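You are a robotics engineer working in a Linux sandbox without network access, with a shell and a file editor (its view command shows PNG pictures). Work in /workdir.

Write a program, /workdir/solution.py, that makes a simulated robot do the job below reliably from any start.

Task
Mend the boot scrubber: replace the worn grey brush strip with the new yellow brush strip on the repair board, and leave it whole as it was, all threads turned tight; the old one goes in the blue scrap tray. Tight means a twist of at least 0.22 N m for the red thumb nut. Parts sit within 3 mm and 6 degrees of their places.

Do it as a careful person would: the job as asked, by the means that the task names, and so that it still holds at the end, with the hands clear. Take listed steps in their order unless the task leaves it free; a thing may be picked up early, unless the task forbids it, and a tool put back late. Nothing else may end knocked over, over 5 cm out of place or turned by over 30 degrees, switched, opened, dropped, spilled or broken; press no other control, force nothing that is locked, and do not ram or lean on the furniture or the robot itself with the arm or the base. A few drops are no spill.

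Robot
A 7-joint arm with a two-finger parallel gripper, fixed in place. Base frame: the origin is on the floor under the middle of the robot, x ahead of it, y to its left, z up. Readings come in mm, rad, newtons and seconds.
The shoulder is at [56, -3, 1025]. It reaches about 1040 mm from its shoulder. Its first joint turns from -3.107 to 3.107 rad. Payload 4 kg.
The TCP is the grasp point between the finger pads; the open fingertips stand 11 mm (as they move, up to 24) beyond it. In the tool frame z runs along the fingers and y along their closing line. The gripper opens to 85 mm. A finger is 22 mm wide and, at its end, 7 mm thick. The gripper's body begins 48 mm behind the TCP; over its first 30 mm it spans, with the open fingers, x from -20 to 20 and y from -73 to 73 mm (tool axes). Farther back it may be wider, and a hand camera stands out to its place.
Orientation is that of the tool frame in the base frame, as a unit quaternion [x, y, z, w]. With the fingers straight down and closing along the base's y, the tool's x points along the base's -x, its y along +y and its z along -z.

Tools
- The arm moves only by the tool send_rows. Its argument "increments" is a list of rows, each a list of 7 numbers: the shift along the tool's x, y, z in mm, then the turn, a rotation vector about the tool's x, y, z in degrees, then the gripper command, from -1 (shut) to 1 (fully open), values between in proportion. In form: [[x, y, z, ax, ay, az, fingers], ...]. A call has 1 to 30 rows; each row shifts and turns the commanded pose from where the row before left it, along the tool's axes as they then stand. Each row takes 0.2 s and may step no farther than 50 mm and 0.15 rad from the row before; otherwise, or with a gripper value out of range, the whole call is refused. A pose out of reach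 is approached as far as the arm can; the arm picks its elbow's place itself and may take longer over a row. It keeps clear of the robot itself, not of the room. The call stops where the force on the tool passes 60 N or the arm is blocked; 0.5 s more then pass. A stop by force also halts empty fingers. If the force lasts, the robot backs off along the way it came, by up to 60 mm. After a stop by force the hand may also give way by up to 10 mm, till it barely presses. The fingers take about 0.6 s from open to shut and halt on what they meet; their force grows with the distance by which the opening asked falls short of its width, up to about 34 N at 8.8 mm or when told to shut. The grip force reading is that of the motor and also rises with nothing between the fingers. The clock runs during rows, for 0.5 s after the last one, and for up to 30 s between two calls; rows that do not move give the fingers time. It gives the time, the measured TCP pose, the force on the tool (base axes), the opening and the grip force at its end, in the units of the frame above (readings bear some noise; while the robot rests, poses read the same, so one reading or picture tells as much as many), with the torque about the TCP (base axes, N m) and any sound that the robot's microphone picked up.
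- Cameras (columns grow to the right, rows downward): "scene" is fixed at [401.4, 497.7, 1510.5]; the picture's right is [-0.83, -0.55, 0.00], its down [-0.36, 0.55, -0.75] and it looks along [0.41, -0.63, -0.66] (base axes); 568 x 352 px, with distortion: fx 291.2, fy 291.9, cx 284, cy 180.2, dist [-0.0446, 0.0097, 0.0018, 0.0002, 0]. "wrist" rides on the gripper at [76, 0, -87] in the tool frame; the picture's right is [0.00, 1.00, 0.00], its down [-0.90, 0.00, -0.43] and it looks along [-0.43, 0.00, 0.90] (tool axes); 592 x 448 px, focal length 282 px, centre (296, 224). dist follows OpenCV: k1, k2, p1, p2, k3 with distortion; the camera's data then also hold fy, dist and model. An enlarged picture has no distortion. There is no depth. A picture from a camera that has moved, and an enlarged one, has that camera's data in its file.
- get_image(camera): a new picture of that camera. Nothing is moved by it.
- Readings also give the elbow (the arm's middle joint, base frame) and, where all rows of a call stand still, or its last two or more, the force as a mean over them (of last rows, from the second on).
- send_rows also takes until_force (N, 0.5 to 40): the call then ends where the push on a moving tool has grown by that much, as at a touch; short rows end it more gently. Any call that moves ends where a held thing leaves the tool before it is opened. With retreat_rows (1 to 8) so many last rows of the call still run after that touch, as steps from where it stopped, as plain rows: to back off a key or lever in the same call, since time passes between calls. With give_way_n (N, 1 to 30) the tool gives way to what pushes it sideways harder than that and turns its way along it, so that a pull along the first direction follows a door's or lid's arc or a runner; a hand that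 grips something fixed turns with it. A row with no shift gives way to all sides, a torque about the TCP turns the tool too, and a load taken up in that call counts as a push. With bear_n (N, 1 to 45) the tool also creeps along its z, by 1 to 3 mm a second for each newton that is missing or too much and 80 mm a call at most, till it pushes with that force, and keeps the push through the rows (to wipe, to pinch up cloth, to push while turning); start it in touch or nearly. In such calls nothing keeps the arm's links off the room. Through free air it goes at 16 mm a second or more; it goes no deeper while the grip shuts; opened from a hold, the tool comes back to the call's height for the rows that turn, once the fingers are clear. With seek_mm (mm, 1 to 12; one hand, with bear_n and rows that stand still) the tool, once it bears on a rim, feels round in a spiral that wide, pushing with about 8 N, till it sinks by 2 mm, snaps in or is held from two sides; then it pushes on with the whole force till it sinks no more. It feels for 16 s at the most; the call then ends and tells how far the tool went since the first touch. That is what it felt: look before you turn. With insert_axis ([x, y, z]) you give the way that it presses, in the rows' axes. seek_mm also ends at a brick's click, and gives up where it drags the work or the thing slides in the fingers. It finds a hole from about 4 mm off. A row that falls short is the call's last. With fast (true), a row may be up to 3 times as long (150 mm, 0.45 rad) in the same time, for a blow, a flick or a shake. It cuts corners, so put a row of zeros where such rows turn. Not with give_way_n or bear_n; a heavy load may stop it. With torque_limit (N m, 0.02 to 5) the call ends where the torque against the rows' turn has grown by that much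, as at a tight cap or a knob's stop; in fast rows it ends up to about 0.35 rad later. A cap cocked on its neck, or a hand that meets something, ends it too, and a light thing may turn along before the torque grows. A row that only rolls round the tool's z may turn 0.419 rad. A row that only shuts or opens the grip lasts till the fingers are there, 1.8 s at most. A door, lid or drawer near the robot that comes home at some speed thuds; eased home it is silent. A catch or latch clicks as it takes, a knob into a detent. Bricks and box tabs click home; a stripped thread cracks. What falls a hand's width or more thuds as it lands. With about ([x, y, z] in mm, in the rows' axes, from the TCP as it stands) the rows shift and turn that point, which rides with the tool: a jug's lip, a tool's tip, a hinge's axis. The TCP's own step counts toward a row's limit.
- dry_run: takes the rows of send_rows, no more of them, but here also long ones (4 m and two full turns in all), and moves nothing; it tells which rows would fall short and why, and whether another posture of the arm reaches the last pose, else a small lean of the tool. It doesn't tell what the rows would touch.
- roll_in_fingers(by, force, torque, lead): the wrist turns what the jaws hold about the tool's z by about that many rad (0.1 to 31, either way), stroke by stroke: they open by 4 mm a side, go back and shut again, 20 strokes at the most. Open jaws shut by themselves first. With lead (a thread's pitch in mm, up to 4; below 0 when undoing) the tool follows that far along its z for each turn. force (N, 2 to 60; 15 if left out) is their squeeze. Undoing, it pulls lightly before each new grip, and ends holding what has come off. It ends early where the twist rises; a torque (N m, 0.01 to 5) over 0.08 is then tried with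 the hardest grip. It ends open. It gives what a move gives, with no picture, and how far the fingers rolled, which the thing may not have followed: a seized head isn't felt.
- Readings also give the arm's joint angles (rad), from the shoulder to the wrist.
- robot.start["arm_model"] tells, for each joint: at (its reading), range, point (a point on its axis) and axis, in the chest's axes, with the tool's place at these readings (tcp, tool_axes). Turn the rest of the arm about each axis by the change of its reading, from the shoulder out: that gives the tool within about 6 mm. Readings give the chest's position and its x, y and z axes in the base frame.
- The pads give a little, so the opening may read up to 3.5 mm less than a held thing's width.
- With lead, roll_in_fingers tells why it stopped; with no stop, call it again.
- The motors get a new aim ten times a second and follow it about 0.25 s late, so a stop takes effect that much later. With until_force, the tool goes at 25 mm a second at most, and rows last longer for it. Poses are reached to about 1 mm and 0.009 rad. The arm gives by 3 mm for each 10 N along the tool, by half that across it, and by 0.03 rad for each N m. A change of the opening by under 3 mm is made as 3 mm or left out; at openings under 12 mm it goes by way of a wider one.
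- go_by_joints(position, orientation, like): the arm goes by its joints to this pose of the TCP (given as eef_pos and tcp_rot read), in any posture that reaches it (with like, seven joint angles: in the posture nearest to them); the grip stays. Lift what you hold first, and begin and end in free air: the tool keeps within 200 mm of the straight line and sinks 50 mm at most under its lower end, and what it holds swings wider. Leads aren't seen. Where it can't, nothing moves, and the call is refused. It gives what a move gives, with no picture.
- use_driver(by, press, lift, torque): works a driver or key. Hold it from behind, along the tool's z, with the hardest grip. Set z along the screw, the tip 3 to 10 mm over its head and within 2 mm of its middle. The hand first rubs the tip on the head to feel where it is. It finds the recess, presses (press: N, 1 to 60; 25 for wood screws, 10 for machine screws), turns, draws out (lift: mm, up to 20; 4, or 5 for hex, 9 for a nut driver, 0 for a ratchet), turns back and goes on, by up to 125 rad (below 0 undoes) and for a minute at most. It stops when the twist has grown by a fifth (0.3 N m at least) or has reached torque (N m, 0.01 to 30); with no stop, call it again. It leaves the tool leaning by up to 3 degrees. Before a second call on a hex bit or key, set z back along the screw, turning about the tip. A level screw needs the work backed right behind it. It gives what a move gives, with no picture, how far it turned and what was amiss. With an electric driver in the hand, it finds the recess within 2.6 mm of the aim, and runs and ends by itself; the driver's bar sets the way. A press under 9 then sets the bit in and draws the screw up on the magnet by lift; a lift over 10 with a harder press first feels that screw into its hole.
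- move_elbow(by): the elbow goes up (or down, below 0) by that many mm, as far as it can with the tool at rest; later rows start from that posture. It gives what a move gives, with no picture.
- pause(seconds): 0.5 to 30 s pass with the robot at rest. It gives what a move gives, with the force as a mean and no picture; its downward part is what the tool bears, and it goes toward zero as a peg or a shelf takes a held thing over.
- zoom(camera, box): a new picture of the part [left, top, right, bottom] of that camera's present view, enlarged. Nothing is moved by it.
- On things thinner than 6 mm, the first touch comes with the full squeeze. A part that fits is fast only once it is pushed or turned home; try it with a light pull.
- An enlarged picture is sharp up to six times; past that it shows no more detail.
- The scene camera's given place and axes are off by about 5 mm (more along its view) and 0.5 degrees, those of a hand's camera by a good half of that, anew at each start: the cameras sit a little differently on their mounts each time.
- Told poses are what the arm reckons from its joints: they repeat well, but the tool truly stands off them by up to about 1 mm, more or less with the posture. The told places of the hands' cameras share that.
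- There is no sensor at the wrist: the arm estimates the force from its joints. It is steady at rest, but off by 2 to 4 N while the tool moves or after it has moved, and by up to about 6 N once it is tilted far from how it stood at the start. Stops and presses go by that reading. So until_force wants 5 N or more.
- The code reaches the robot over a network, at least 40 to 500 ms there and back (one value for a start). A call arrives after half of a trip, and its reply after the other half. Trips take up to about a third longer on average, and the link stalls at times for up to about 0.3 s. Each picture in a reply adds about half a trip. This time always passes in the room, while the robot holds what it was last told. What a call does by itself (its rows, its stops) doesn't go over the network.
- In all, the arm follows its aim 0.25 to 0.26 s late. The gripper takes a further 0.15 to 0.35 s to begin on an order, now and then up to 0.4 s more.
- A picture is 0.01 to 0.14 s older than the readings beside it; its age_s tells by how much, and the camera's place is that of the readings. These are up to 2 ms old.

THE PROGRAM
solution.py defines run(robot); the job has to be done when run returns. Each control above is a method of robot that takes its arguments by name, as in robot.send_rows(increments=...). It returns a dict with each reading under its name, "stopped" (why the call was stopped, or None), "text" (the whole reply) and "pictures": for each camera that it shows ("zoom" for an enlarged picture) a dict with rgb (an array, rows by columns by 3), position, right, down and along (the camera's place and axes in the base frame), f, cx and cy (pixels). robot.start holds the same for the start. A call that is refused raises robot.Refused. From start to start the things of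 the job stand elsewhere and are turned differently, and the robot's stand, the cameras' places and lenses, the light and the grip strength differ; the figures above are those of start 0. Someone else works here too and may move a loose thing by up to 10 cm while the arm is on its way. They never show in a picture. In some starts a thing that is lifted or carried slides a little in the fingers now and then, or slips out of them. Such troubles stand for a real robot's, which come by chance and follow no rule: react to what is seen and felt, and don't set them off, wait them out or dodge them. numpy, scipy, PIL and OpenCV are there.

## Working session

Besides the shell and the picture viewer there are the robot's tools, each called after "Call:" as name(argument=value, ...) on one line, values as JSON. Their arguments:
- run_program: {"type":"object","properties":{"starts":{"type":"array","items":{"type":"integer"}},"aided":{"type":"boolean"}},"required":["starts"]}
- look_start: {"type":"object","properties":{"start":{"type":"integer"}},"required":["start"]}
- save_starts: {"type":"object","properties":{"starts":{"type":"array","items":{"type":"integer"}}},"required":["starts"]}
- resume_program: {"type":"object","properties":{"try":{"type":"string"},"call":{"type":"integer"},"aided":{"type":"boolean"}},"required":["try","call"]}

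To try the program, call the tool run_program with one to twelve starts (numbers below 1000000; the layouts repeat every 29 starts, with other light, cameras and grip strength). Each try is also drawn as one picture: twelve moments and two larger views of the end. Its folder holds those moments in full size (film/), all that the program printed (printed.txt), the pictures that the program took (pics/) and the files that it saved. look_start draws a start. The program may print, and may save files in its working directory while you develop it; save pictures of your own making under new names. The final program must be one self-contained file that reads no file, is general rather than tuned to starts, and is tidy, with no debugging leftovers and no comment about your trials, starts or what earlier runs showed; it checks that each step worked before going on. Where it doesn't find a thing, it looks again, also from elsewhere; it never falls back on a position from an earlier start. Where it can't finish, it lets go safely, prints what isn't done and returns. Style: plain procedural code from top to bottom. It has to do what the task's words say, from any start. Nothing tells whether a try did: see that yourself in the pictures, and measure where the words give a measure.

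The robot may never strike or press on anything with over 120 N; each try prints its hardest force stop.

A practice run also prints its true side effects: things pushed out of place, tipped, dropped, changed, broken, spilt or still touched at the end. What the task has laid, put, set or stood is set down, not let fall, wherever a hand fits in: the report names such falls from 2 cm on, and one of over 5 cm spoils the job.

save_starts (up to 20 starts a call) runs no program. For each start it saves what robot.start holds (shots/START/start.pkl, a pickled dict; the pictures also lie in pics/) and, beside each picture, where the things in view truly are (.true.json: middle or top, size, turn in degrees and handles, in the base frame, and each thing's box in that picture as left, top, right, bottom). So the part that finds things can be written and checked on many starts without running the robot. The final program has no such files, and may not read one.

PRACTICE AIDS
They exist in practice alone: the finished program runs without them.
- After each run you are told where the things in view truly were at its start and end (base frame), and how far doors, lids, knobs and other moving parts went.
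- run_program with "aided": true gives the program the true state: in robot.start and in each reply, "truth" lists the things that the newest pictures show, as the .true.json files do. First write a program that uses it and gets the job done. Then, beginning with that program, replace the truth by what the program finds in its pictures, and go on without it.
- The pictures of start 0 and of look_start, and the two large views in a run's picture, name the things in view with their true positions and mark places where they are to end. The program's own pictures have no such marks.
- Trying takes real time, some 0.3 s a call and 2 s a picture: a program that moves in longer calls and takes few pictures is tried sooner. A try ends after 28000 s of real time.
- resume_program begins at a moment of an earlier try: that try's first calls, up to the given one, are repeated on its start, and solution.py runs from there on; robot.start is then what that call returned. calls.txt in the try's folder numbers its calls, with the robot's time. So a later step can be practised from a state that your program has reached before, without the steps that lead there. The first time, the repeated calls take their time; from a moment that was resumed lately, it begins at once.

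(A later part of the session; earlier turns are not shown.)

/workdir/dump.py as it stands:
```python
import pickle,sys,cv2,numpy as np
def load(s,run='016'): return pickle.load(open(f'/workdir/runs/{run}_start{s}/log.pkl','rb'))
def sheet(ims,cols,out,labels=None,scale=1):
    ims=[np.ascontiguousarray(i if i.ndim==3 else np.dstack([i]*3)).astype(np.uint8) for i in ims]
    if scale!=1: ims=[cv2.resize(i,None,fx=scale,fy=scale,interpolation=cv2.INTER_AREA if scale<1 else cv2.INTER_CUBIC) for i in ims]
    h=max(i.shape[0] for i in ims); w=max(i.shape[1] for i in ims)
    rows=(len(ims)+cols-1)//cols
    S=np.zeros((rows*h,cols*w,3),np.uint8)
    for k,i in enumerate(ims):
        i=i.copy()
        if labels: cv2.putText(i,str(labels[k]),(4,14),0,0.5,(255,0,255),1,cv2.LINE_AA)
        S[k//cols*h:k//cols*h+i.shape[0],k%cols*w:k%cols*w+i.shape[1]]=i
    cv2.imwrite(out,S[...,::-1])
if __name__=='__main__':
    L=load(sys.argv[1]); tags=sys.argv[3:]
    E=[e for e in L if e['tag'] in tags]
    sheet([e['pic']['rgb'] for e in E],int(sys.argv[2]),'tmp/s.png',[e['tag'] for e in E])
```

View /workdir/tmp/s.png

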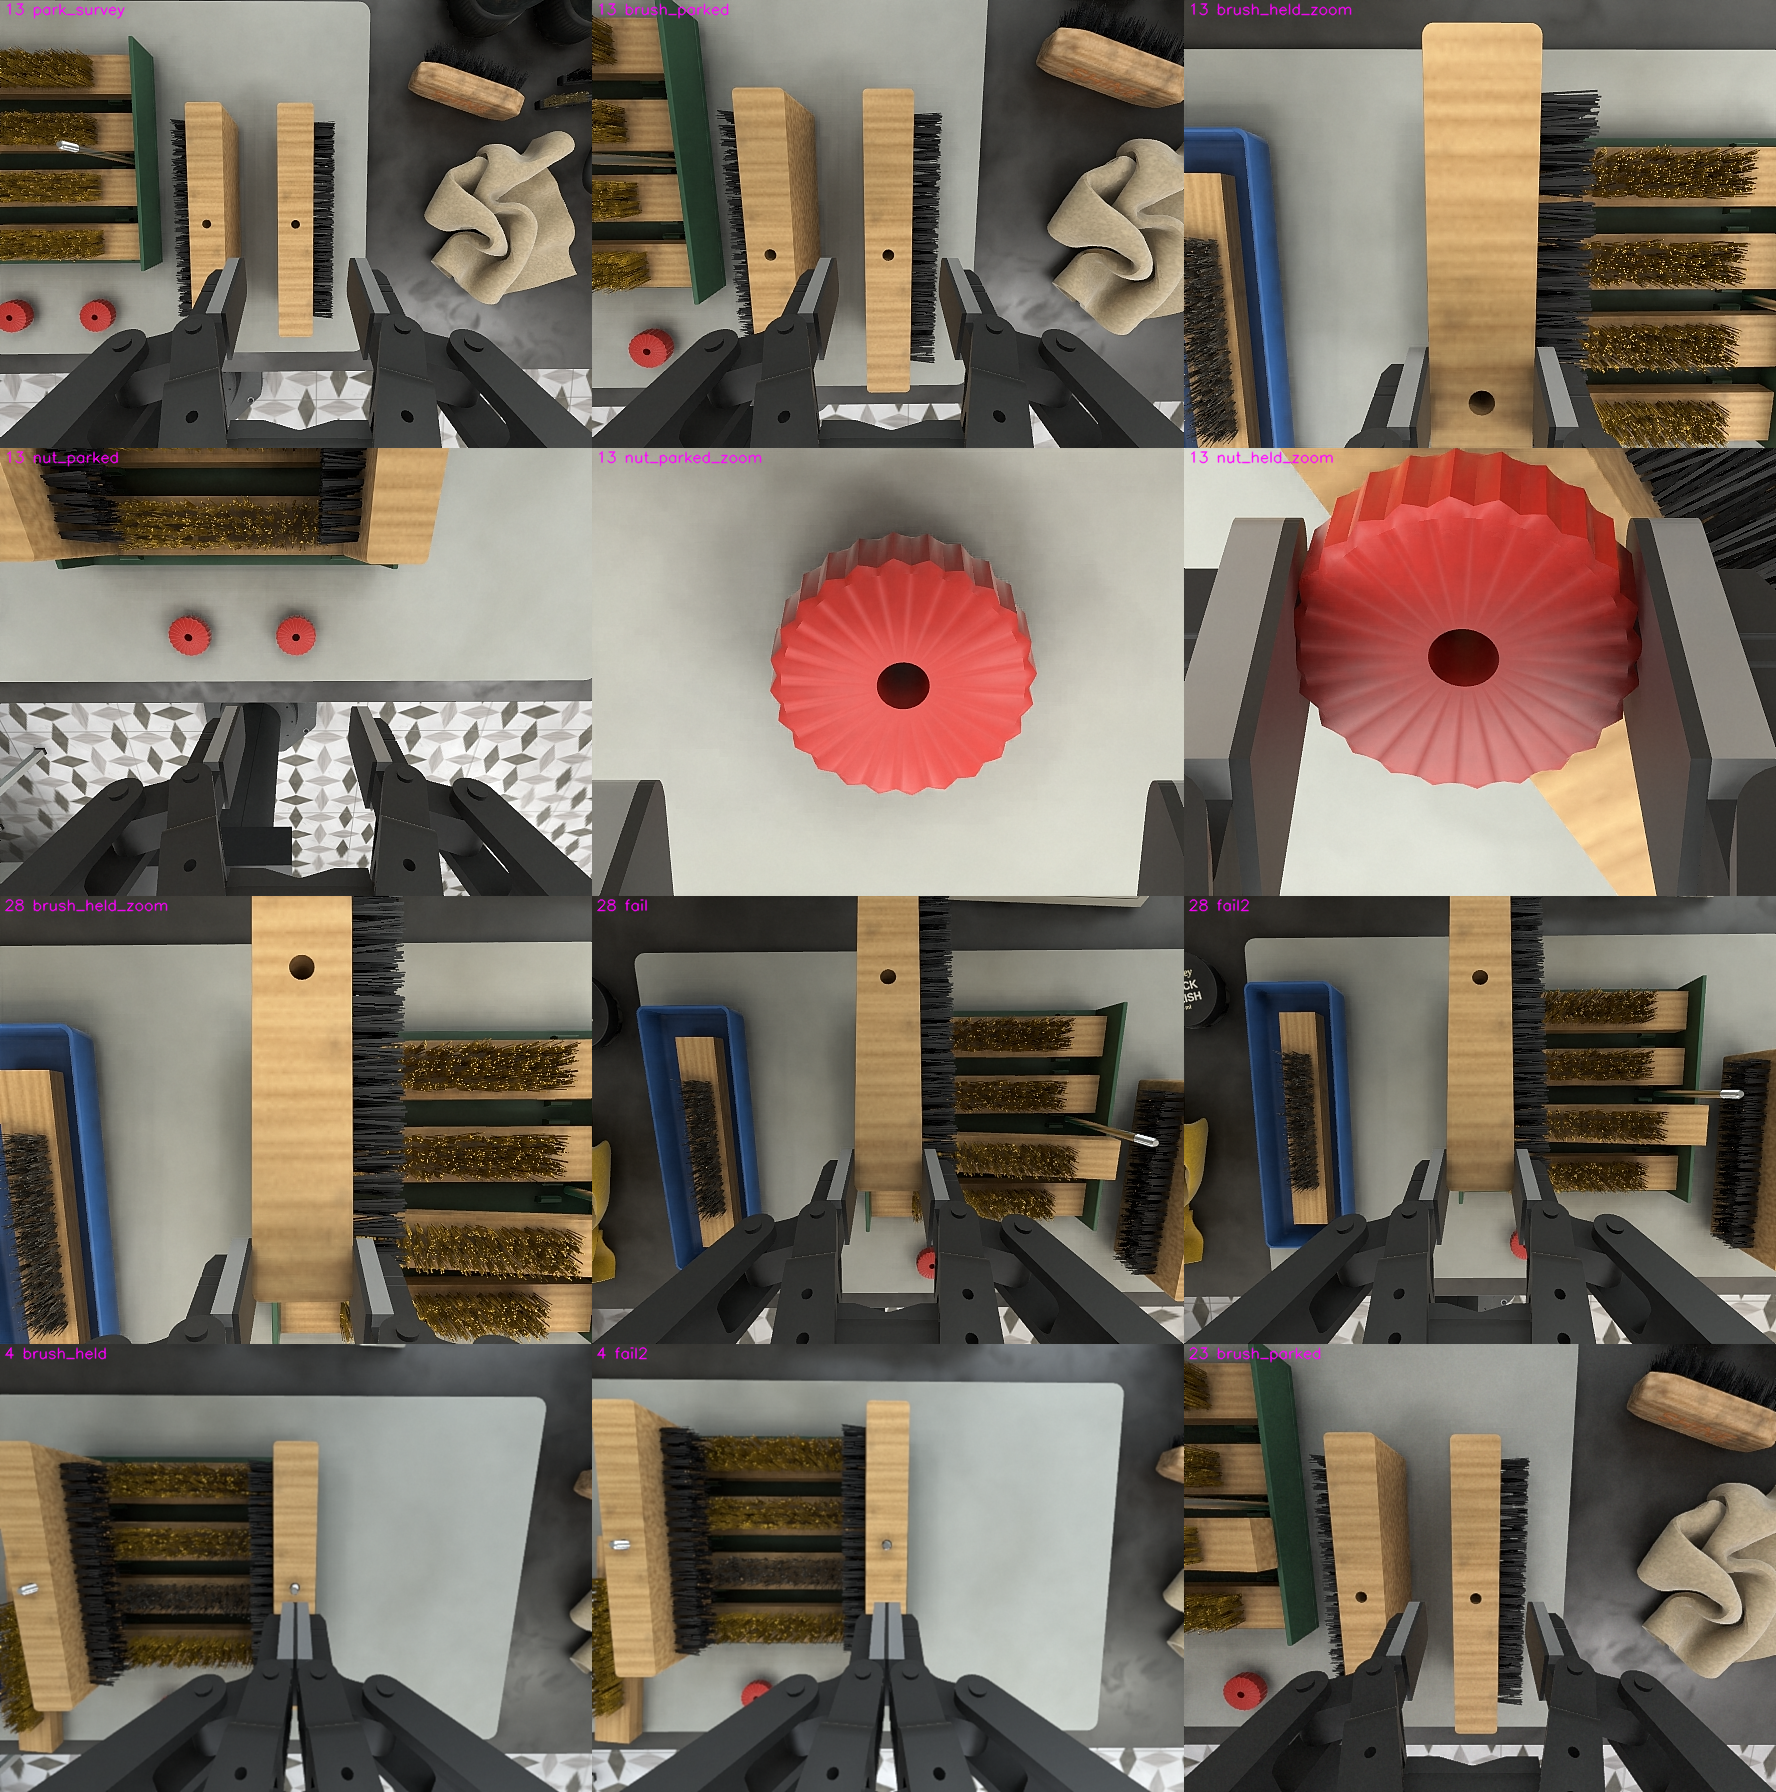

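```bash
cd /workdir; grep -n -B3 -A2 "left the tool" runs/016_start*/printed.txt | cut -c1-560; grep -n -B3 -A3 "SHOT new_grip" runs/016_start3/printed.txt | cut -c1-560
```

```text
runs/016_start0/printed.txt-347-spin -330.0 t 616.6 pos [648.6, -97.2, 878.8] q [0.209, 0.978, -0.002, 0.001] F [0.1, -5.2, 2.0] T [0.41, 0.07, -0.03] open 46.8 0.0 []
runs/016_start0/printed.txt-348-      j7 2.363
runs/016_start0/printed.txt-349-go [650.  -95.  878.6] t 618.0 pos [648.5, -96.7, 881.7] q [0.208, 0.978, -0.002, 0.002] F [-1.5, -4.9, 5.5] T [0.28, 0.0, -0.08] open 0.0 24.1 ['mean force: [-0.91, -5.08, 4.5]']
runs/016_start0/printed.txt:350:spin 32.4 t 619.4 pos [650.0, -92.9, 881.8] q [0.474, 0.881, 0.0, 0.001] F [-1.1, -2.5, 0.7] T [0.51, -0.16, -0.02] open 0.0 24.0 ['stopped in row 2: the held thing left the tool; the commanded pose is now the measured one']
runs/016_start0/printed.txt-351-      j7 1.976
runs/016_start0/printed.txt-352-spin 30.0 t 622.0 pos [650.0, -94.0, 881.6] q [0.685, 0.729, -0.001, -0.001] F [-1.3, -1.7, -1.6] T [0.27, -0.24, -0.06] open 0.0 27.4 []
--
runs/016_start23/printed.txt-205-SHOT brush_parked 374.4 [('yellow br', [572.0, -142.0, 803.0], -90.0, 9), ('black sid', [539.0, -411.0, 795.0], -90.0, 0), ('black sid', [540.0, -315.0, 795.0], 90.0, 0), ('red thumb', [433.0, -96.0, 767.0], -103.0, 0), ('red thumb', [432.0, -185.0, 767.0], -75.0, 0), ('worn grey', [572.0, 137.0, 781.0], 0.0, 0), ('boot scru', [599.0, -140.0, 813.0], -90.0, 0)]
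runs/016_start23/printed.txt-206-go [ 540. -400.  840.] t 375.8 pos [538.4, -401.7, 841.3] q [0.992, 0.001, 0.13, 0.001] F [0.3, 1.6, 0.9] T [-0.1, 0.09, 0.1] open 47.2 0.1 []
runs/016_start23/printed.txt-207-go [ 540. -400.  840.] t 377.2 pos [538.4, -401.4, 841.7] q [0.991, 0.002, 0.131, 0.001] F [0.3, 2.4, 0.9] T [-0.18, 0.19, 0.01] open 30.1 42.6 ['mean force: [0.15, 2.02, 0.77]']
runs/016_start23/printed.txt:208:go [ 540. -400.  956.] t 378.5 pos [539.2, -401.2, 952.1] q [0.991, 0.001, 0.133, 0.002] F [1.6, 1.3, 0.7] T [-0.05, 0.18, 0.03] open 0.0 34.7 ['stopped in row 4: the held thing left the tool; the commanded pose is now the measured one']
runs/016_start23/printed.txt-209-FAILED lost
runs/016_start23/printed.txt-210-SHOT fail 378.5 [('yellow br', [572.0, -142.0, 803.0], -90.0, 9), ('black sid', [539.0, -412.0, 795.0], -90.0, 0), ('black sid', [540.0, -315.0, 795.0], 90.0, 0), ('red thumb', [433.0, -96.0, 767.0], -103.0, 0), ('red thumb', [432.0, -185.0, 767.0], -75.0, 0), ('worn grey', [572.0, 137.0, 781.0], 0.0, 0), ('boot scru', [599.0, -140.0, 813.0], -90.0, 0)]
--
runs/016_start4/printed.txt-136-SHOT stud_in_brush 292.8 [('yellow br', [596.0, -3.0, 778.0], -6.0, 0), ('black sid', [700.0, -106.0, 821.0], -90.0, 0), ('black sid', [700.0, -275.0, 821.0], 90.0, 0), ('red thumb', [534.0, -147.0, 767.0], -99.0, 0), ('red thumb', [534.0, -237.0, 767.0], -76.0, 0), ('worn grey', [673.0, -191.0, 785.0], -90.0, 0), ('boot scru', [700.0, -191.0, 813.0], -90.0, 0), ('blue scra', [675.0, 87.0, 774.0], -90.0, 0)]
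runs/016_start4/printed.txt-137-go [ 700. -285.  866.] t 294.6 pos [699.5, -286.2, 867.1] q [0.992, 0.001, 0.129, 0.002] F [1.1, -1.2, -0.5] T [0.14, 0.36, -0.12] open 45.2 0.0 []
runs/016_start4/printed.txt-138-go [ 700. -285.  866.] t 296.3 pos [699.4, -286.0, 866.6] q [0.992, 0.001, 0.129, 0.003] F [1.8, 0.1, -0.3] T [0.0, 0.5, -0.05] open 30.0 34.5 ['mean force: [1.23, -0.6, 0.01]']
runs/016_start4/printed.txt:139:go [ 700. -285.  956.] t 298.9 pos [699.6, -285.8, 957.3] q [0.992, 0.0, 0.129, 0.003] F [-0.3, 0.6, 1.3] T [-0.1, 0.12, -0.08] open 0.0 28.1 ['stopped in row 9: the held thing left the tool; the commanded pose is now the measured one']
runs/016_start4/printed.txt-140-SHOT brush_held 298.9 [('yellow br', [596.0, -3.0, 778.0], -6.0, 0), ('black sid', [700.0, -106.0, 821.0], -90.0, 0), ('black sid', [700.0, -276.0, 821.0], 90.0, 0), ('red thumb', [534.0, -147.0, 767.0], -99.0, 0), ('red thumb', [534.0, -237.0, 767.0], -76.0, 0), ('worn grey', [673.0, -191.0, 785.0], -90.0, 0), ('boot scru', [700.0, -191.0, 813.0], -90.0, 0), ('blue scra', [675.0, 87.0, 774.0], -90.0, 0)]
runs/016_start4/printed.txt-141-FAILED lost
187-go [604. 110. 820.] t 375.6 pos [601.9, 108.8, 820.5] q [0.991, 0.019, 0.129, 0.001] F [0.9, 0.4, -0.1] T [-0.13, 0.15, -0.31] open 49.2 0.0 []
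188-go [604. 110. 789.] t 377.2 pos [602.3, 109.4, 816.8] q [0.991, 0.019, 0.129, 0.002] F [-0.3, 1.2, -1.1] T [-0.26, -0.05, -0.14] open 49.2 0.7 ["stopped in row 4: the force on the tool changed by as much as was asked; the commanded pose now lies on the row's line, as far along as the tool got"]
189-go [604.  110.  816.8] t 378.8 pos [602.3, 109.6, 817.3] q [0.991, 0.019, 0.13, 0.002] F [-0.1, 0.7, 0.5] T [-0.26, 0.05, -0.06] open 30.0 39.3 ['mean force: [-0.12, 0.8, -0.71]']
190:SHOT new_grip 378.8 [('yellow br', [604.0, 109.0, 779.0], -178.0, 1), ('black sid', [589.0, -311.0, 795.0], -90.0, 0), ('black sid', [590.0, -216.0, 795.0], 90.0, 0), ('red thumb', [484.0, 3.0, 767.0], -105.0, 0), ('red thumb', [483.0, -86.0, 767.0], -91.0, 0), ('worn grey', [623.0, 235.0, 781.0], 0.0, 0), ('blue scra', [625.0, 237.0, 774.0], -90.0, 0), ('boot scru', [650.0, -41.0, 813.0], -90.0, 0)]
191-go [604. 110. 915.] t 380.9 pos [602.4, 109.2, 914.7] q [0.991, 0.019, 0.13, 0.001] F [-0.5, 2.1, -1.6] T [-0.67, -0.31, -0.37] open 30.0 38.8 []
192-FAILED lost
193-SHOT fail 380.9 [('yellow br', [604.0, 109.0, 876.0], -178.0, 1), ('black sid', [589.0, -311.0, 795.0], -90.0, 0), ('black sid', [590.0, -216.0, 795.0], 90.0, 0), ('red thumb', [484.0, 3.0, 767.0], -105.0, 0), ('red thumb', [483.0, -86.0, 767.0], -91.0, 0), ('worn grey', [623.0, 235.0, 781.0], 0.0, 0), ('blue scra', [625.0, 237.0, 774.0], -90.0, 0), ('boot scru', [650.0, -41.0, 813.0], -90.0, 0)]
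```

```bash
cd /workdir; python3 - <<'EOF'
import json,glob
for s in range(29):
    f=glob.glob(f'shots/{s}/pics/*scene.true.json')[0]
    T=json.load(open(f)); T=T if isinstance(T,list) else T.get('things',T)
    fr=[t for t in T if 'frame' in t['name']][0]['centre']
    new=[t for t in T if t['name'].startswith('yellow b') and t['centre'][2]<780]
    tr=[t for t in T if t['name']=='blue scrap tray']
    bd=[t for t in T if t['name']=='repair board']
    rel=lambda t:(t['centre'][0]-fr[0],t['centre'][1]-fr[1],t['yaw'])
    print(s,fr[:2],'new',[rel(t) for t in new],'tray',[rel(t) for t in tr],'board',[rel(t) for t in bd])
EOF
```

```text
Traceback (most recent call last):
  File "<stdin>", line 5, in <module>
IndexError: list index out of range
```

```bash
cd /workdir; ls shots/0 shots/0/pics; python3 - <<'EOF'
import json,glob
for s in range(29):
    f=glob.glob(f'shots/{s}/**/*scene*true.json',recursive=True)[0]
    T=json.load(open(f)); T=T if isinstance(T,list) else T.get('things',T)
    fr=[t for t in T if 'frame' in t['name']][0]['centre']
    new=[t for t in T if t['name'].startswith('yellow b') and t['centre'][2]<780]
    tr=[t for t in T if t['name']=='blue scrap tray']
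    bd=[t for t in T if t['name']=='repair board']
    rel=lambda t:(t['centre'][0]-fr[0],t['centre'][1]-fr[1],t['yaw'])
    print(s,fr[:2],'new',[rel(t) for t in new],'tray',[rel(t) for t in tr],'board',[rel(t) for t in bd])
EOF
```

```text
shots/0:
pics
start.pkl

shots/0/pics:
000_scene.json
000_scene.png
000_scene.true.json
000_wrist.json
000_wrist.png
000_wrist.true.jsonTraceback (most recent call last):
  File "<stdin>", line 5, in <module>
IndexError: list index out of range
```

```bash
cd /workdir; python3 - <<'EOF'
import json,glob
for s in list(range(32))+[58,59]:
    f=glob.glob(f'shots/{s}/pics/*scene*true.json')
    if not f: print(s,'none'); continue
    T=json.load(open(f[0])); T=T if isinstance(T,list) else T.get('things',T)
    fr=[t for t in T if 'frame' in t['name']]
    if not fr: print(s,'no frame',[t['name'] for t in T]); continue
    fr=fr[0]['centre']
    new=[t for t in T if t['name'].startswith('yellow b') and t['centre'][2]<780]
    tr=[t for t in T if t['name']=='blue scrap tray']
    bd=[t for t in T if t['name']=='repair board']
    rel=lambda t:(t['centre'][0]-fr[0],t['centre'][1]-fr[1],t['yaw'])
    print(s,fr[:2],'new',[rel(t) for t in new],'tray',[rel(t) for t in tr],'board',[rel(t) for t in bd])
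EOF
```

```text
0 no frame ['yellow brush strip', 'yellow brush strip', 'yellow brush strip', 'yellow brush strip', 'black side brush', 'black side brush', 'red thumb nut', 'red thumb nut', 'worn grey brush strip', 'scrap tray']
1 [600.0, -40.0] new [(-16.0, 169.0, -167.0)] tray [] board [(-25.0, 0.0, -90.0)]
2 no frame ['yellow brush strip', 'yellow brush strip', 'yellow brush strip', 'yellow brush strip', 'black side brush', 'black side brush', 'red thumb nut', 'red thumb nut', 'worn grey brush strip', 'scrap tray', 'repair board']
3 no frame ['yellow brush strip', 'yellow brush strip', 'yellow brush strip', 'yellow brush strip', 'black side brush', 'black side brush', 'red thumb nut', 'red thumb nut', 'worn grey brush strip', 'scrap tray', 'blue scrap tray', 'yellow duster']
4 [700.0, -190.0] new [(-104.0, 188.0, -6.0)] tray [] board [(-25.0, 0.0, -90.0)]
5 no frame ['yellow brush strip', 'yellow brush strip', 'yellow brush strip', 'yellow brush strip', 'black side brush', 'black side brush', 'red thumb nut', 'red thumb nut', 'worn grey brush strip', 'scrap tray']
6 no frame ['yellow brush strip', 'yellow brush strip', 'yellow brush strip', 'yellow brush strip', 'black side brush', 'black side brush', 'red thumb nut', 'red thumb nut', 'worn grey brush strip', 'scrap tray', 'blue scrap tray', 'yellow duster', 'black polish lid', 'black polish tin', 'canvas white lid', 'canvas white tin']
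7 no frame ['yellow brush strip', 'yellow brush strip', 'yellow brush strip', 'yellow brush strip', 'black side brush', 'black side brush', 'red thumb nut', 'red thumb nut', 'worn grey brush strip', 'scrap tray']
8 [650.0, -190.0] new [(-25.0, 175.0, 0.0)] tray [] board [(-25.0, 0.0, -90.0)]
9 [650.0, -140.0] new [(-109.0, 200.0, -178.0)] tray [(-25.0, 278.0, -90.0)] board [(-25.0, 0.0, -90.0)]
10 no frame ['yellow brush strip', 'yellow brush strip', 'yellow brush strip', 'yellow brush strip', 'black side brush', 'black side brush', 'red thumb nut', 'red thumb nut', 'worn grey brush strip', 'scrap tray']
11 no frame ['yellow brush strip', 'yellow brush strip', 'yellow brush strip', 'yellow brush strip', 'black side brush', 'black side brush', 'red thumb nut', 'red thumb nut', 'worn grey brush strip', 'scrap tray']
12 [650.0, -40.0] new [(-25.0, 175.0, 0.0)] tray [] board [(-25.0, 0.0, -90.0)]
13 [700.0, -90.0] new [(-25.0, 175.0, 0.0)] tray [] board [(-25.0, 0.0, -90.0)]
14 no frame ['yellow brush strip', 'yellow brush strip', 'yellow brush strip', 'yellow brush strip', 'black side brush', 'black side brush', 'red thumb nut', 'red thumb nut', 'worn grey brush strip', 'scrap tray', 'yellow duster', 'blue scrap tray', 'black polish lid', 'black polish tin', 'canvas white lid', 'canvas white tin']
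15 no frame ['yellow brush strip', 'yellow brush strip', 'yellow brush strip', 'yellow brush strip', 'black side brush', 'black side brush', 'red thumb nut', 'red thumb nut', 'worn grey brush strip', 'scrap tray', 'yellow duster', 'blue scrap tray', 'black polish lid']
16 no frame ['yellow brush strip', 'yellow brush strip', 'yellow brush strip', 'yellow brush strip', 'black side brush', 'black side brush', 'red thumb nut', 'red thumb nut', 'worn grey brush strip', 'scrap tray', 'yellow duster']
17 no frame ['yellow brush strip', 'yellow brush strip', 'yellow brush strip', 'yellow brush strip', 'black side brush', 'black side brush', 'red thumb nut', 'red thumb nut', 'worn grey brush strip', 'scrap tray']
18 no frame ['yellow brush strip', 'yellow brush strip', 'yellow brush strip', 'yellow brush strip', 'black side brush', 'black side brush', 'red thumb nut', 'red thumb nut', 'worn grey brush strip', 'scrap tray', 'repair board']
19 no frame ['yellow brush strip', 'yellow brush strip', 'yellow brush strip', 'yellow brush strip', 'black side brush', 'black side brush', 'red thumb nut', 'red thumb nut', 'worn grey brush strip', 'scrap tray', 'yellow duster', 'blue scrap tray']
20 no frame ['yellow brush strip', 'yellow brush strip', 'yellow brush strip', 'yellow brush strip', 'black side brush', 'black side brush', 'red thumb nut', 'red thumb nut', 'worn grey brush strip', 'scrap tray']
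21 no frame ['yellow brush strip', 'yellow brush strip', 'yellow brush strip', 'yellow brush strip', 'black side brush', 'black side brush', 'red thumb nut', 'red thumb nut', 'worn grey brush strip', 'scrap tray']
22 [700.0, -190.0] new [(-12.0, 156.0, 177.0)] tray [(-30.0, 249.0, 84.0)] board [(-25.0, 0.0, -90.0)]
23 no frame ['yellow brush strip', 'yellow brush strip', 'yellow brush strip', 'yellow brush strip', 'black side brush', 'black side brush', 'red thumb nut', 'red thumb nut', 'worn grey brush strip', 'scrap tray', 'blue scrap tray', 'yellow duster']
24 [700.0, -90.0] new [(-25.0, 175.0, 0.0)] tray [(-25.0, 278.0, -90.0)] board [(-25.0, 0.0, -90.0)]
25 no frame ['yellow brush strip', 'yellow brush strip', 'yellow brush strip', 'yellow brush strip', 'black side brush', 'black side brush', 'red thumb nut', 'red thumb nut', 'worn grey brush strip', 'scrap tray', 'yellow duster', 'blue scrap tray']
26 [650.0, -40.0] new [(-58.0, 180.0, 0.0)] tray [] board [(-25.0, 0.0, -90.0)]
27 no frame ['yellow brush strip', 'yellow brush strip', 'yellow brush strip', 'yellow brush strip', 'black side brush', 'black side brush', 'red thumb nut', 'red thumb nut', 'worn grey brush strip', 'scrap tray', 'blue scrap tray', 'yellow duster']
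28 no frame ['yellow brush strip', 'yellow brush strip', 'yellow brush strip', 'yellow brush strip', 'black side brush', 'black side brush', 'red thumb nut', 'red thumb nut', 'worn grey brush strip', 'scrap tray']
29 [650.0, -190.0] new [(-25.0, 175.0, 0.0)] tray [] board [(-25.0, 0.0, -90.0)]
30 no frame ['yellow brush strip', 'yellow brush strip', 'yellow brush strip', 'yellow brush strip', 'black side brush', 'black side brush', 'red thumb nut', 'red thumb nut', 'worn grey brush strip', 'scrap tray', 'yellow duster', 'blue scrap tray']
31 no frame ['yellow brush strip', 'yellow brush strip', 'yellow brush strip', 'yellow brush strip', 'black side brush', 'black side brush', 'red thumb nut', 'red thumb nut', 'worn grey brush strip', 'scrap tray', 'blue scrap tray', 'yellow duster']
58 no frame ['yellow brush strip', 'yellow brush strip', 'yellow brush strip', 'yellow brush strip', 'black side brush', 'black side brush', 'red thumb nut', 'red thumb nut', 'worn grey brush strip', 'scrap tray', 'yellow duster', 'blue scrap tray', 'black polish lid', 'black polish tin', 'canvas white lid', 'canvas white tin']
59 [600.0, -40.0] new [(-16.0, 169.0, -167.0)] tray [(-25.0, 278.0, -90.0)] board [(-25.0, 0.0, -90.0)]
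```

```bash
cd /workdir; python3 - <<'EOF'
import json,glob,numpy as np
for s in list(range(29)):
    T=[]
    for f in glob.glob(f'shots/{s}/pics/*true.json'):
        T+=json.load(open(f))
    n=[t['centre'] for t in T if 'thumb' in t['name']]; n=np.unique(np.array(n),axis=0); fr=n.mean(0)
    new=[t for t in T if t['name'].startswith('yellow b') and t['centre'][2]<780][:1]
    tr=[t for t in T if t['name']=='scrap tray'][:1]
    rel=lambda t,k='centre':(int(t[k][0]-fr[0]),int(t[k][1]-fr[1]),int((t['yaw']+45)%90-45))
    print(s,fr[:2],'new',[rel(t) for t in new],'tray',[rel(t,'top') for t in tr])
EOF
```

```text
Traceback (most recent call last):
  File "<stdin>", line 6, in <module>
TypeError: string indices must be integers, not 'str'
```

```bash
cd /workdir; python3 - <<'EOF'
import json,glob,numpy as np
for s in list(range(29)):
    T=[]
    for f in glob.glob(f'shots/{s}/pics/*true.json'):
        t=json.load(open(f)); T+=t if isinstance(t,list) else t['things']
    n=[t['centre'] for t in T if 'thumb' in t['name']]; n=np.unique(np.array(n),axis=0); fr=n.mean(0)
    new=[t for t in T if t['name'].startswith('yellow b') and t['centre'][2]<780][:1]
    tr=[t for t in T if t['name']=='scrap tray'][:1]
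    rel=lambda t,k='centre':(int(t[k][0]-fr[0]),int(t[k][1]-fr[1]),int((t['yaw']+45)%90-45))
    print(s,fr[:2],'new',[rel(t) for t in new],'tray',[rel(t,'top') for t in tr])
EOF
```

```text
0 [ 650. -190.] new [(-25, 175, 0)] tray [(-25, 278, 0)]
1 [600. -40.] new [(-16, 169, 13)] tray [(-25, 278, 0)]
2 [ 700. -140.] new [(-25, 175, 0)] tray [(-25, 278, 0)]
3 [650. -40.] new [(-46, 151, 2)] tray [(-25, 278, 0)]
4 [ 700. -190.] new [(-104, 188, -6)] tray [(-25, 278, 0)]
5 [750. -40.] new [(-25, 175, 0)] tray [(-25, 278, 0)]
6 [ 600. -190.] new [(-25, 175, 0)] tray [(-25, 278, 0)]
7 [750. -90.] new [(-113, 172, -11)] tray [(-25, 278, 0)]
8 [ 650. -190.] new [(-25, 175, 0)] tray [(-25, 278, 0)]
9 [ 650. -140.] new [(-109, 200, 2)] tray [(-25, 278, 0)]
10 [ 650. -140.] new [(-25, 175, 0)] tray [(-25, 278, 0)]
11 [ 650. -140.] new [(-25, 175, 0)] tray [(-25, 278, 0)]
12 [650. -40.] new [(-25, 175, 0)] tray [(-25, 278, 0)]
13 [700. -90.] new [(-25, 175, 0)] tray [(-25, 278, 0)]
14 [ 650. -190.] new [(-25, 175, 0)] tray [(-25, 278, 0)]
15 [650. -90.] new [(-25, 175, 0)] tray [(-25, 278, 0)]
16 [ 700. -140.] new [(-25, 175, 0)] tray [(-25, 278, 0)]
17 [750. -90.] new [(-25, 175, 0)] tray [(-25, 278, 0)]
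18 [750. -40.] new [(-89, 180, 0)] tray [(-25, 278, 0)]
19 [650. -40.] new [(-25, 175, 0)] tray [(-25, 278, 0)]
20 [750.  10.] new [(-25, 175, 0)] tray [(-25, 278, 0)]
21 [750. -90.] new [(-35, 187, 6)] tray [(-25, 278, 0)]
22 [ 700. -190.] new [(-12, 156, -3)] tray [(-30, 249, -6)]
23 [ 600. -140.] new [(-101, 195, -5)] tray [(-25, 278, 0)]
24 [700. -90.] new [(-25, 175, 0)] tray [(-25, 278, 0)]
25 [650. -90.] new [(-77, 200, -1)] tray [(-25, 278, 0)]
26 [650. -40.] new [(-58, 180, 0)] tray [(-25, 278, 0)]
27 [700. -90.] new [(-25, 175, 0)] tray [(-25, 278, 0)]
28 [ 700. -190.] new [(-25, 175, 0)] tray [(-25, 278, 0)]
```

```bash
cd /workdir; cat > tmp/col.py <<'EOF'
import sys; sys.path.insert(0,'/workdir')
from dump import *
def proj(p,P):
    q=(np.array(P,float)-p['position'])@np.c_[p['right'],p['down'],p['along']]
    return q[...,:2]/q[...,2:]*p['f']+[p['cx'],p['cy']]
def col(p,c,hx,hy):
    g=np.stack(np.meshgrid(np.linspace(-hx,hx,15),np.linspace(-hy,hy,15),[0]),-1).reshape(-1,3)+c
    u=proj(p,g).astype(int); ok=(u[:,0]>=0)&(u[:,0]<592)&(u[:,1]>=0)&(u[:,1]<448)
    return p['rgb'][u[ok,1],u[ok,0]].astype(float).mean(0)
for s in (0,1,3,4,7,9,13,20,22,23,26,28):
    L=load(s); e=L[0]; p=e['pic']
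    S=np.array([t for t in e['truth'] if 'frame' in t['name']][0]['centre']); S[2]=0
    w=col(p,S+[60,-180,759],30,30)
    out=f'{s:2d} board {w.round()}'
    def f(n,c): 
        global out
        c=c/w; out+=f' | {n} {c.sum()/3:.2f} {(c/c.sum())[0]:.2f},{(c/c.sum())[1]:.2f},{(c/c.sum())[2]:.2f}'
    f('wood',col(p,S+[60,-95,857],20,8)); f('red',col(p,S+[9,-95,874],2,5)); f('blue',col(p,S+[60,270,763],10,10))
    e=[e for e in L if e['tag']=='frame1']
    if e:
        p=e[0]['pic']; w=col(p,S+[130,0,759],5,50)
        f('yel',col(p,S+[27,0,797],6,50)); f('grey',col(p,S+[-27,0,797],6,50)); f('end',col(p,S+[27,95,785],10,8)); f('wall',col(p,S+[54,111,790],10,0))
    print(out)
EOF
python3 tmp/col.py
```

```text
 0 board [169. 156. 134.] | wood 0.97 0.38,0.34,0.28 | red 0.58 0.58,0.20,0.22 | blue 0.58 0.16,0.29,0.55 | yel 0.31 0.51,0.37,0.13 | grey 0.32 0.41,0.33,0.26 | end 0.88 0.43,0.33,0.24 | wall 0.30 0.31,0.40,0.28
 1 board [146. 154. 156.] | wood 0.93 0.42,0.34,0.24 | red 0.58 0.63,0.19,0.18 | blue 0.50 0.17,0.30,0.52 | yel 0.33 0.49,0.36,0.14 | grey 0.27 0.41,0.33,0.26 | end 0.86 0.43,0.34,0.24 | wall 0.30 0.31,0.40,0.29
 3 board [165. 164. 152.] | wood 0.95 0.42,0.34,0.24 | red 0.60 0.62,0.19,0.19 | blue 0.51 0.18,0.30,0.52 | yel 0.33 0.50,0.37,0.13 | grey 0.30 0.41,0.33,0.26 | end 0.82 0.43,0.34,0.24 | wall 0.29 0.32,0.40,0.28
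 4 board [188. 169. 149.] | wood 0.99 0.37,0.35,0.28 | red 0.65 0.53,0.22,0.25 | blue 0.58 0.16,0.30,0.55
 7 board [157. 152. 144.] | wood 0.91 0.41,0.34,0.25 | red 0.61 0.58,0.21,0.21 | blue 0.54 0.17,0.31,0.53 | yel 0.30 0.49,0.36,0.15 | grey 0.37 0.40,0.33,0.26 | end 0.92 0.42,0.34,0.24 | wall 0.38 0.30,0.40,0.30
 9 board [181. 179. 162.] | wood 0.93 0.41,0.34,0.25 | red 0.60 0.59,0.20,0.21 | blue 0.51 0.18,0.30,0.52 | yel 0.33 0.49,0.37,0.14 | grey 0.30 0.41,0.33,0.26 | end 0.85 0.42,0.34,0.24 | wall 0.30 0.31,0.40,0.28
13 board [176. 177. 168.] | wood 0.92 0.42,0.34,0.24 | red 0.64 0.58,0.21,0.21 | blue 0.52 0.18,0.30,0.52 | yel 0.31 0.49,0.36,0.15 | grey 0.29 0.41,0.33,0.26 | end 0.81 0.42,0.34,0.24 | wall 0.29 0.31,0.40,0.29
20 board [204. 208. 204.] | wood 0.93 0.42,0.34,0.25 | red 0.62 0.58,0.21,0.21 | blue 0.46 0.18,0.30,0.52 | yel 0.30 0.48,0.36,0.16 | grey 0.29 0.40,0.33,0.26 | end 0.77 0.43,0.34,0.24 | wall 0.27 0.36,0.37,0.26
22 board [183. 171. 156.] | wood 0.96 0.39,0.34,0.27 | red 0.66 0.54,0.22,0.24 | blue 0.49 0.17,0.30,0.53 | yel 0.33 0.48,0.36,0.16 | grey 0.32 0.41,0.33,0.26 | end 0.86 0.42,0.34,0.24 | wall 0.28 0.32,0.40,0.29
23 board [148. 146. 136.] | wood 0.96 0.41,0.34,0.25 | red 0.60 0.61,0.20,0.19 | blue 0.53 0.18,0.30,0.52 | yel 0.33 0.49,0.37,0.14 | grey 0.29 0.41,0.33,0.25 | end 0.86 0.43,0.33,0.24 | wall 0.29 0.32,0.40,0.28
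26 board [200. 196. 189.] | wood 0.94 0.42,0.34,0.25 | red 0.58 0.62,0.20,0.19 | blue 0.54 0.18,0.30,0.52 | yel 0.31 0.49,0.37,0.14 | grey 0.30 0.40,0.33,0.27 | end 0.80 0.42,0.34,0.24 | wall 0.32 0.32,0.39,0.29
28 board [168. 148. 128.] | wood 0.95 0.38,0.35,0.27 | red 0.64 0.55,0.22,0.23 | blue 0.53 0.16,0.30,0.55 | yel 0.32 0.49,0.36,0.14 | grey 0.30 0.41,0.33,0.26 | end 0.83 0.42,0.34,0.24 | wall 0.33 0.31,0.40,0.29
```

```bash
cd /workdir; python3 - <<'EOF'
from dump import *
ims=[];lab=[]
for s in (0,4,20,28,1,22):
    L=load(s)
    for t in ('survey','brush_on'):
        e=[e for e in L if e['tag']==t][0]; ims.append(e['pic']['rgb']); lab.append(f'{s} {t}')
sheet(ims,4,'tmp/s.png',lab,scale=0.75)
EOF
```

```text
(no output)
```

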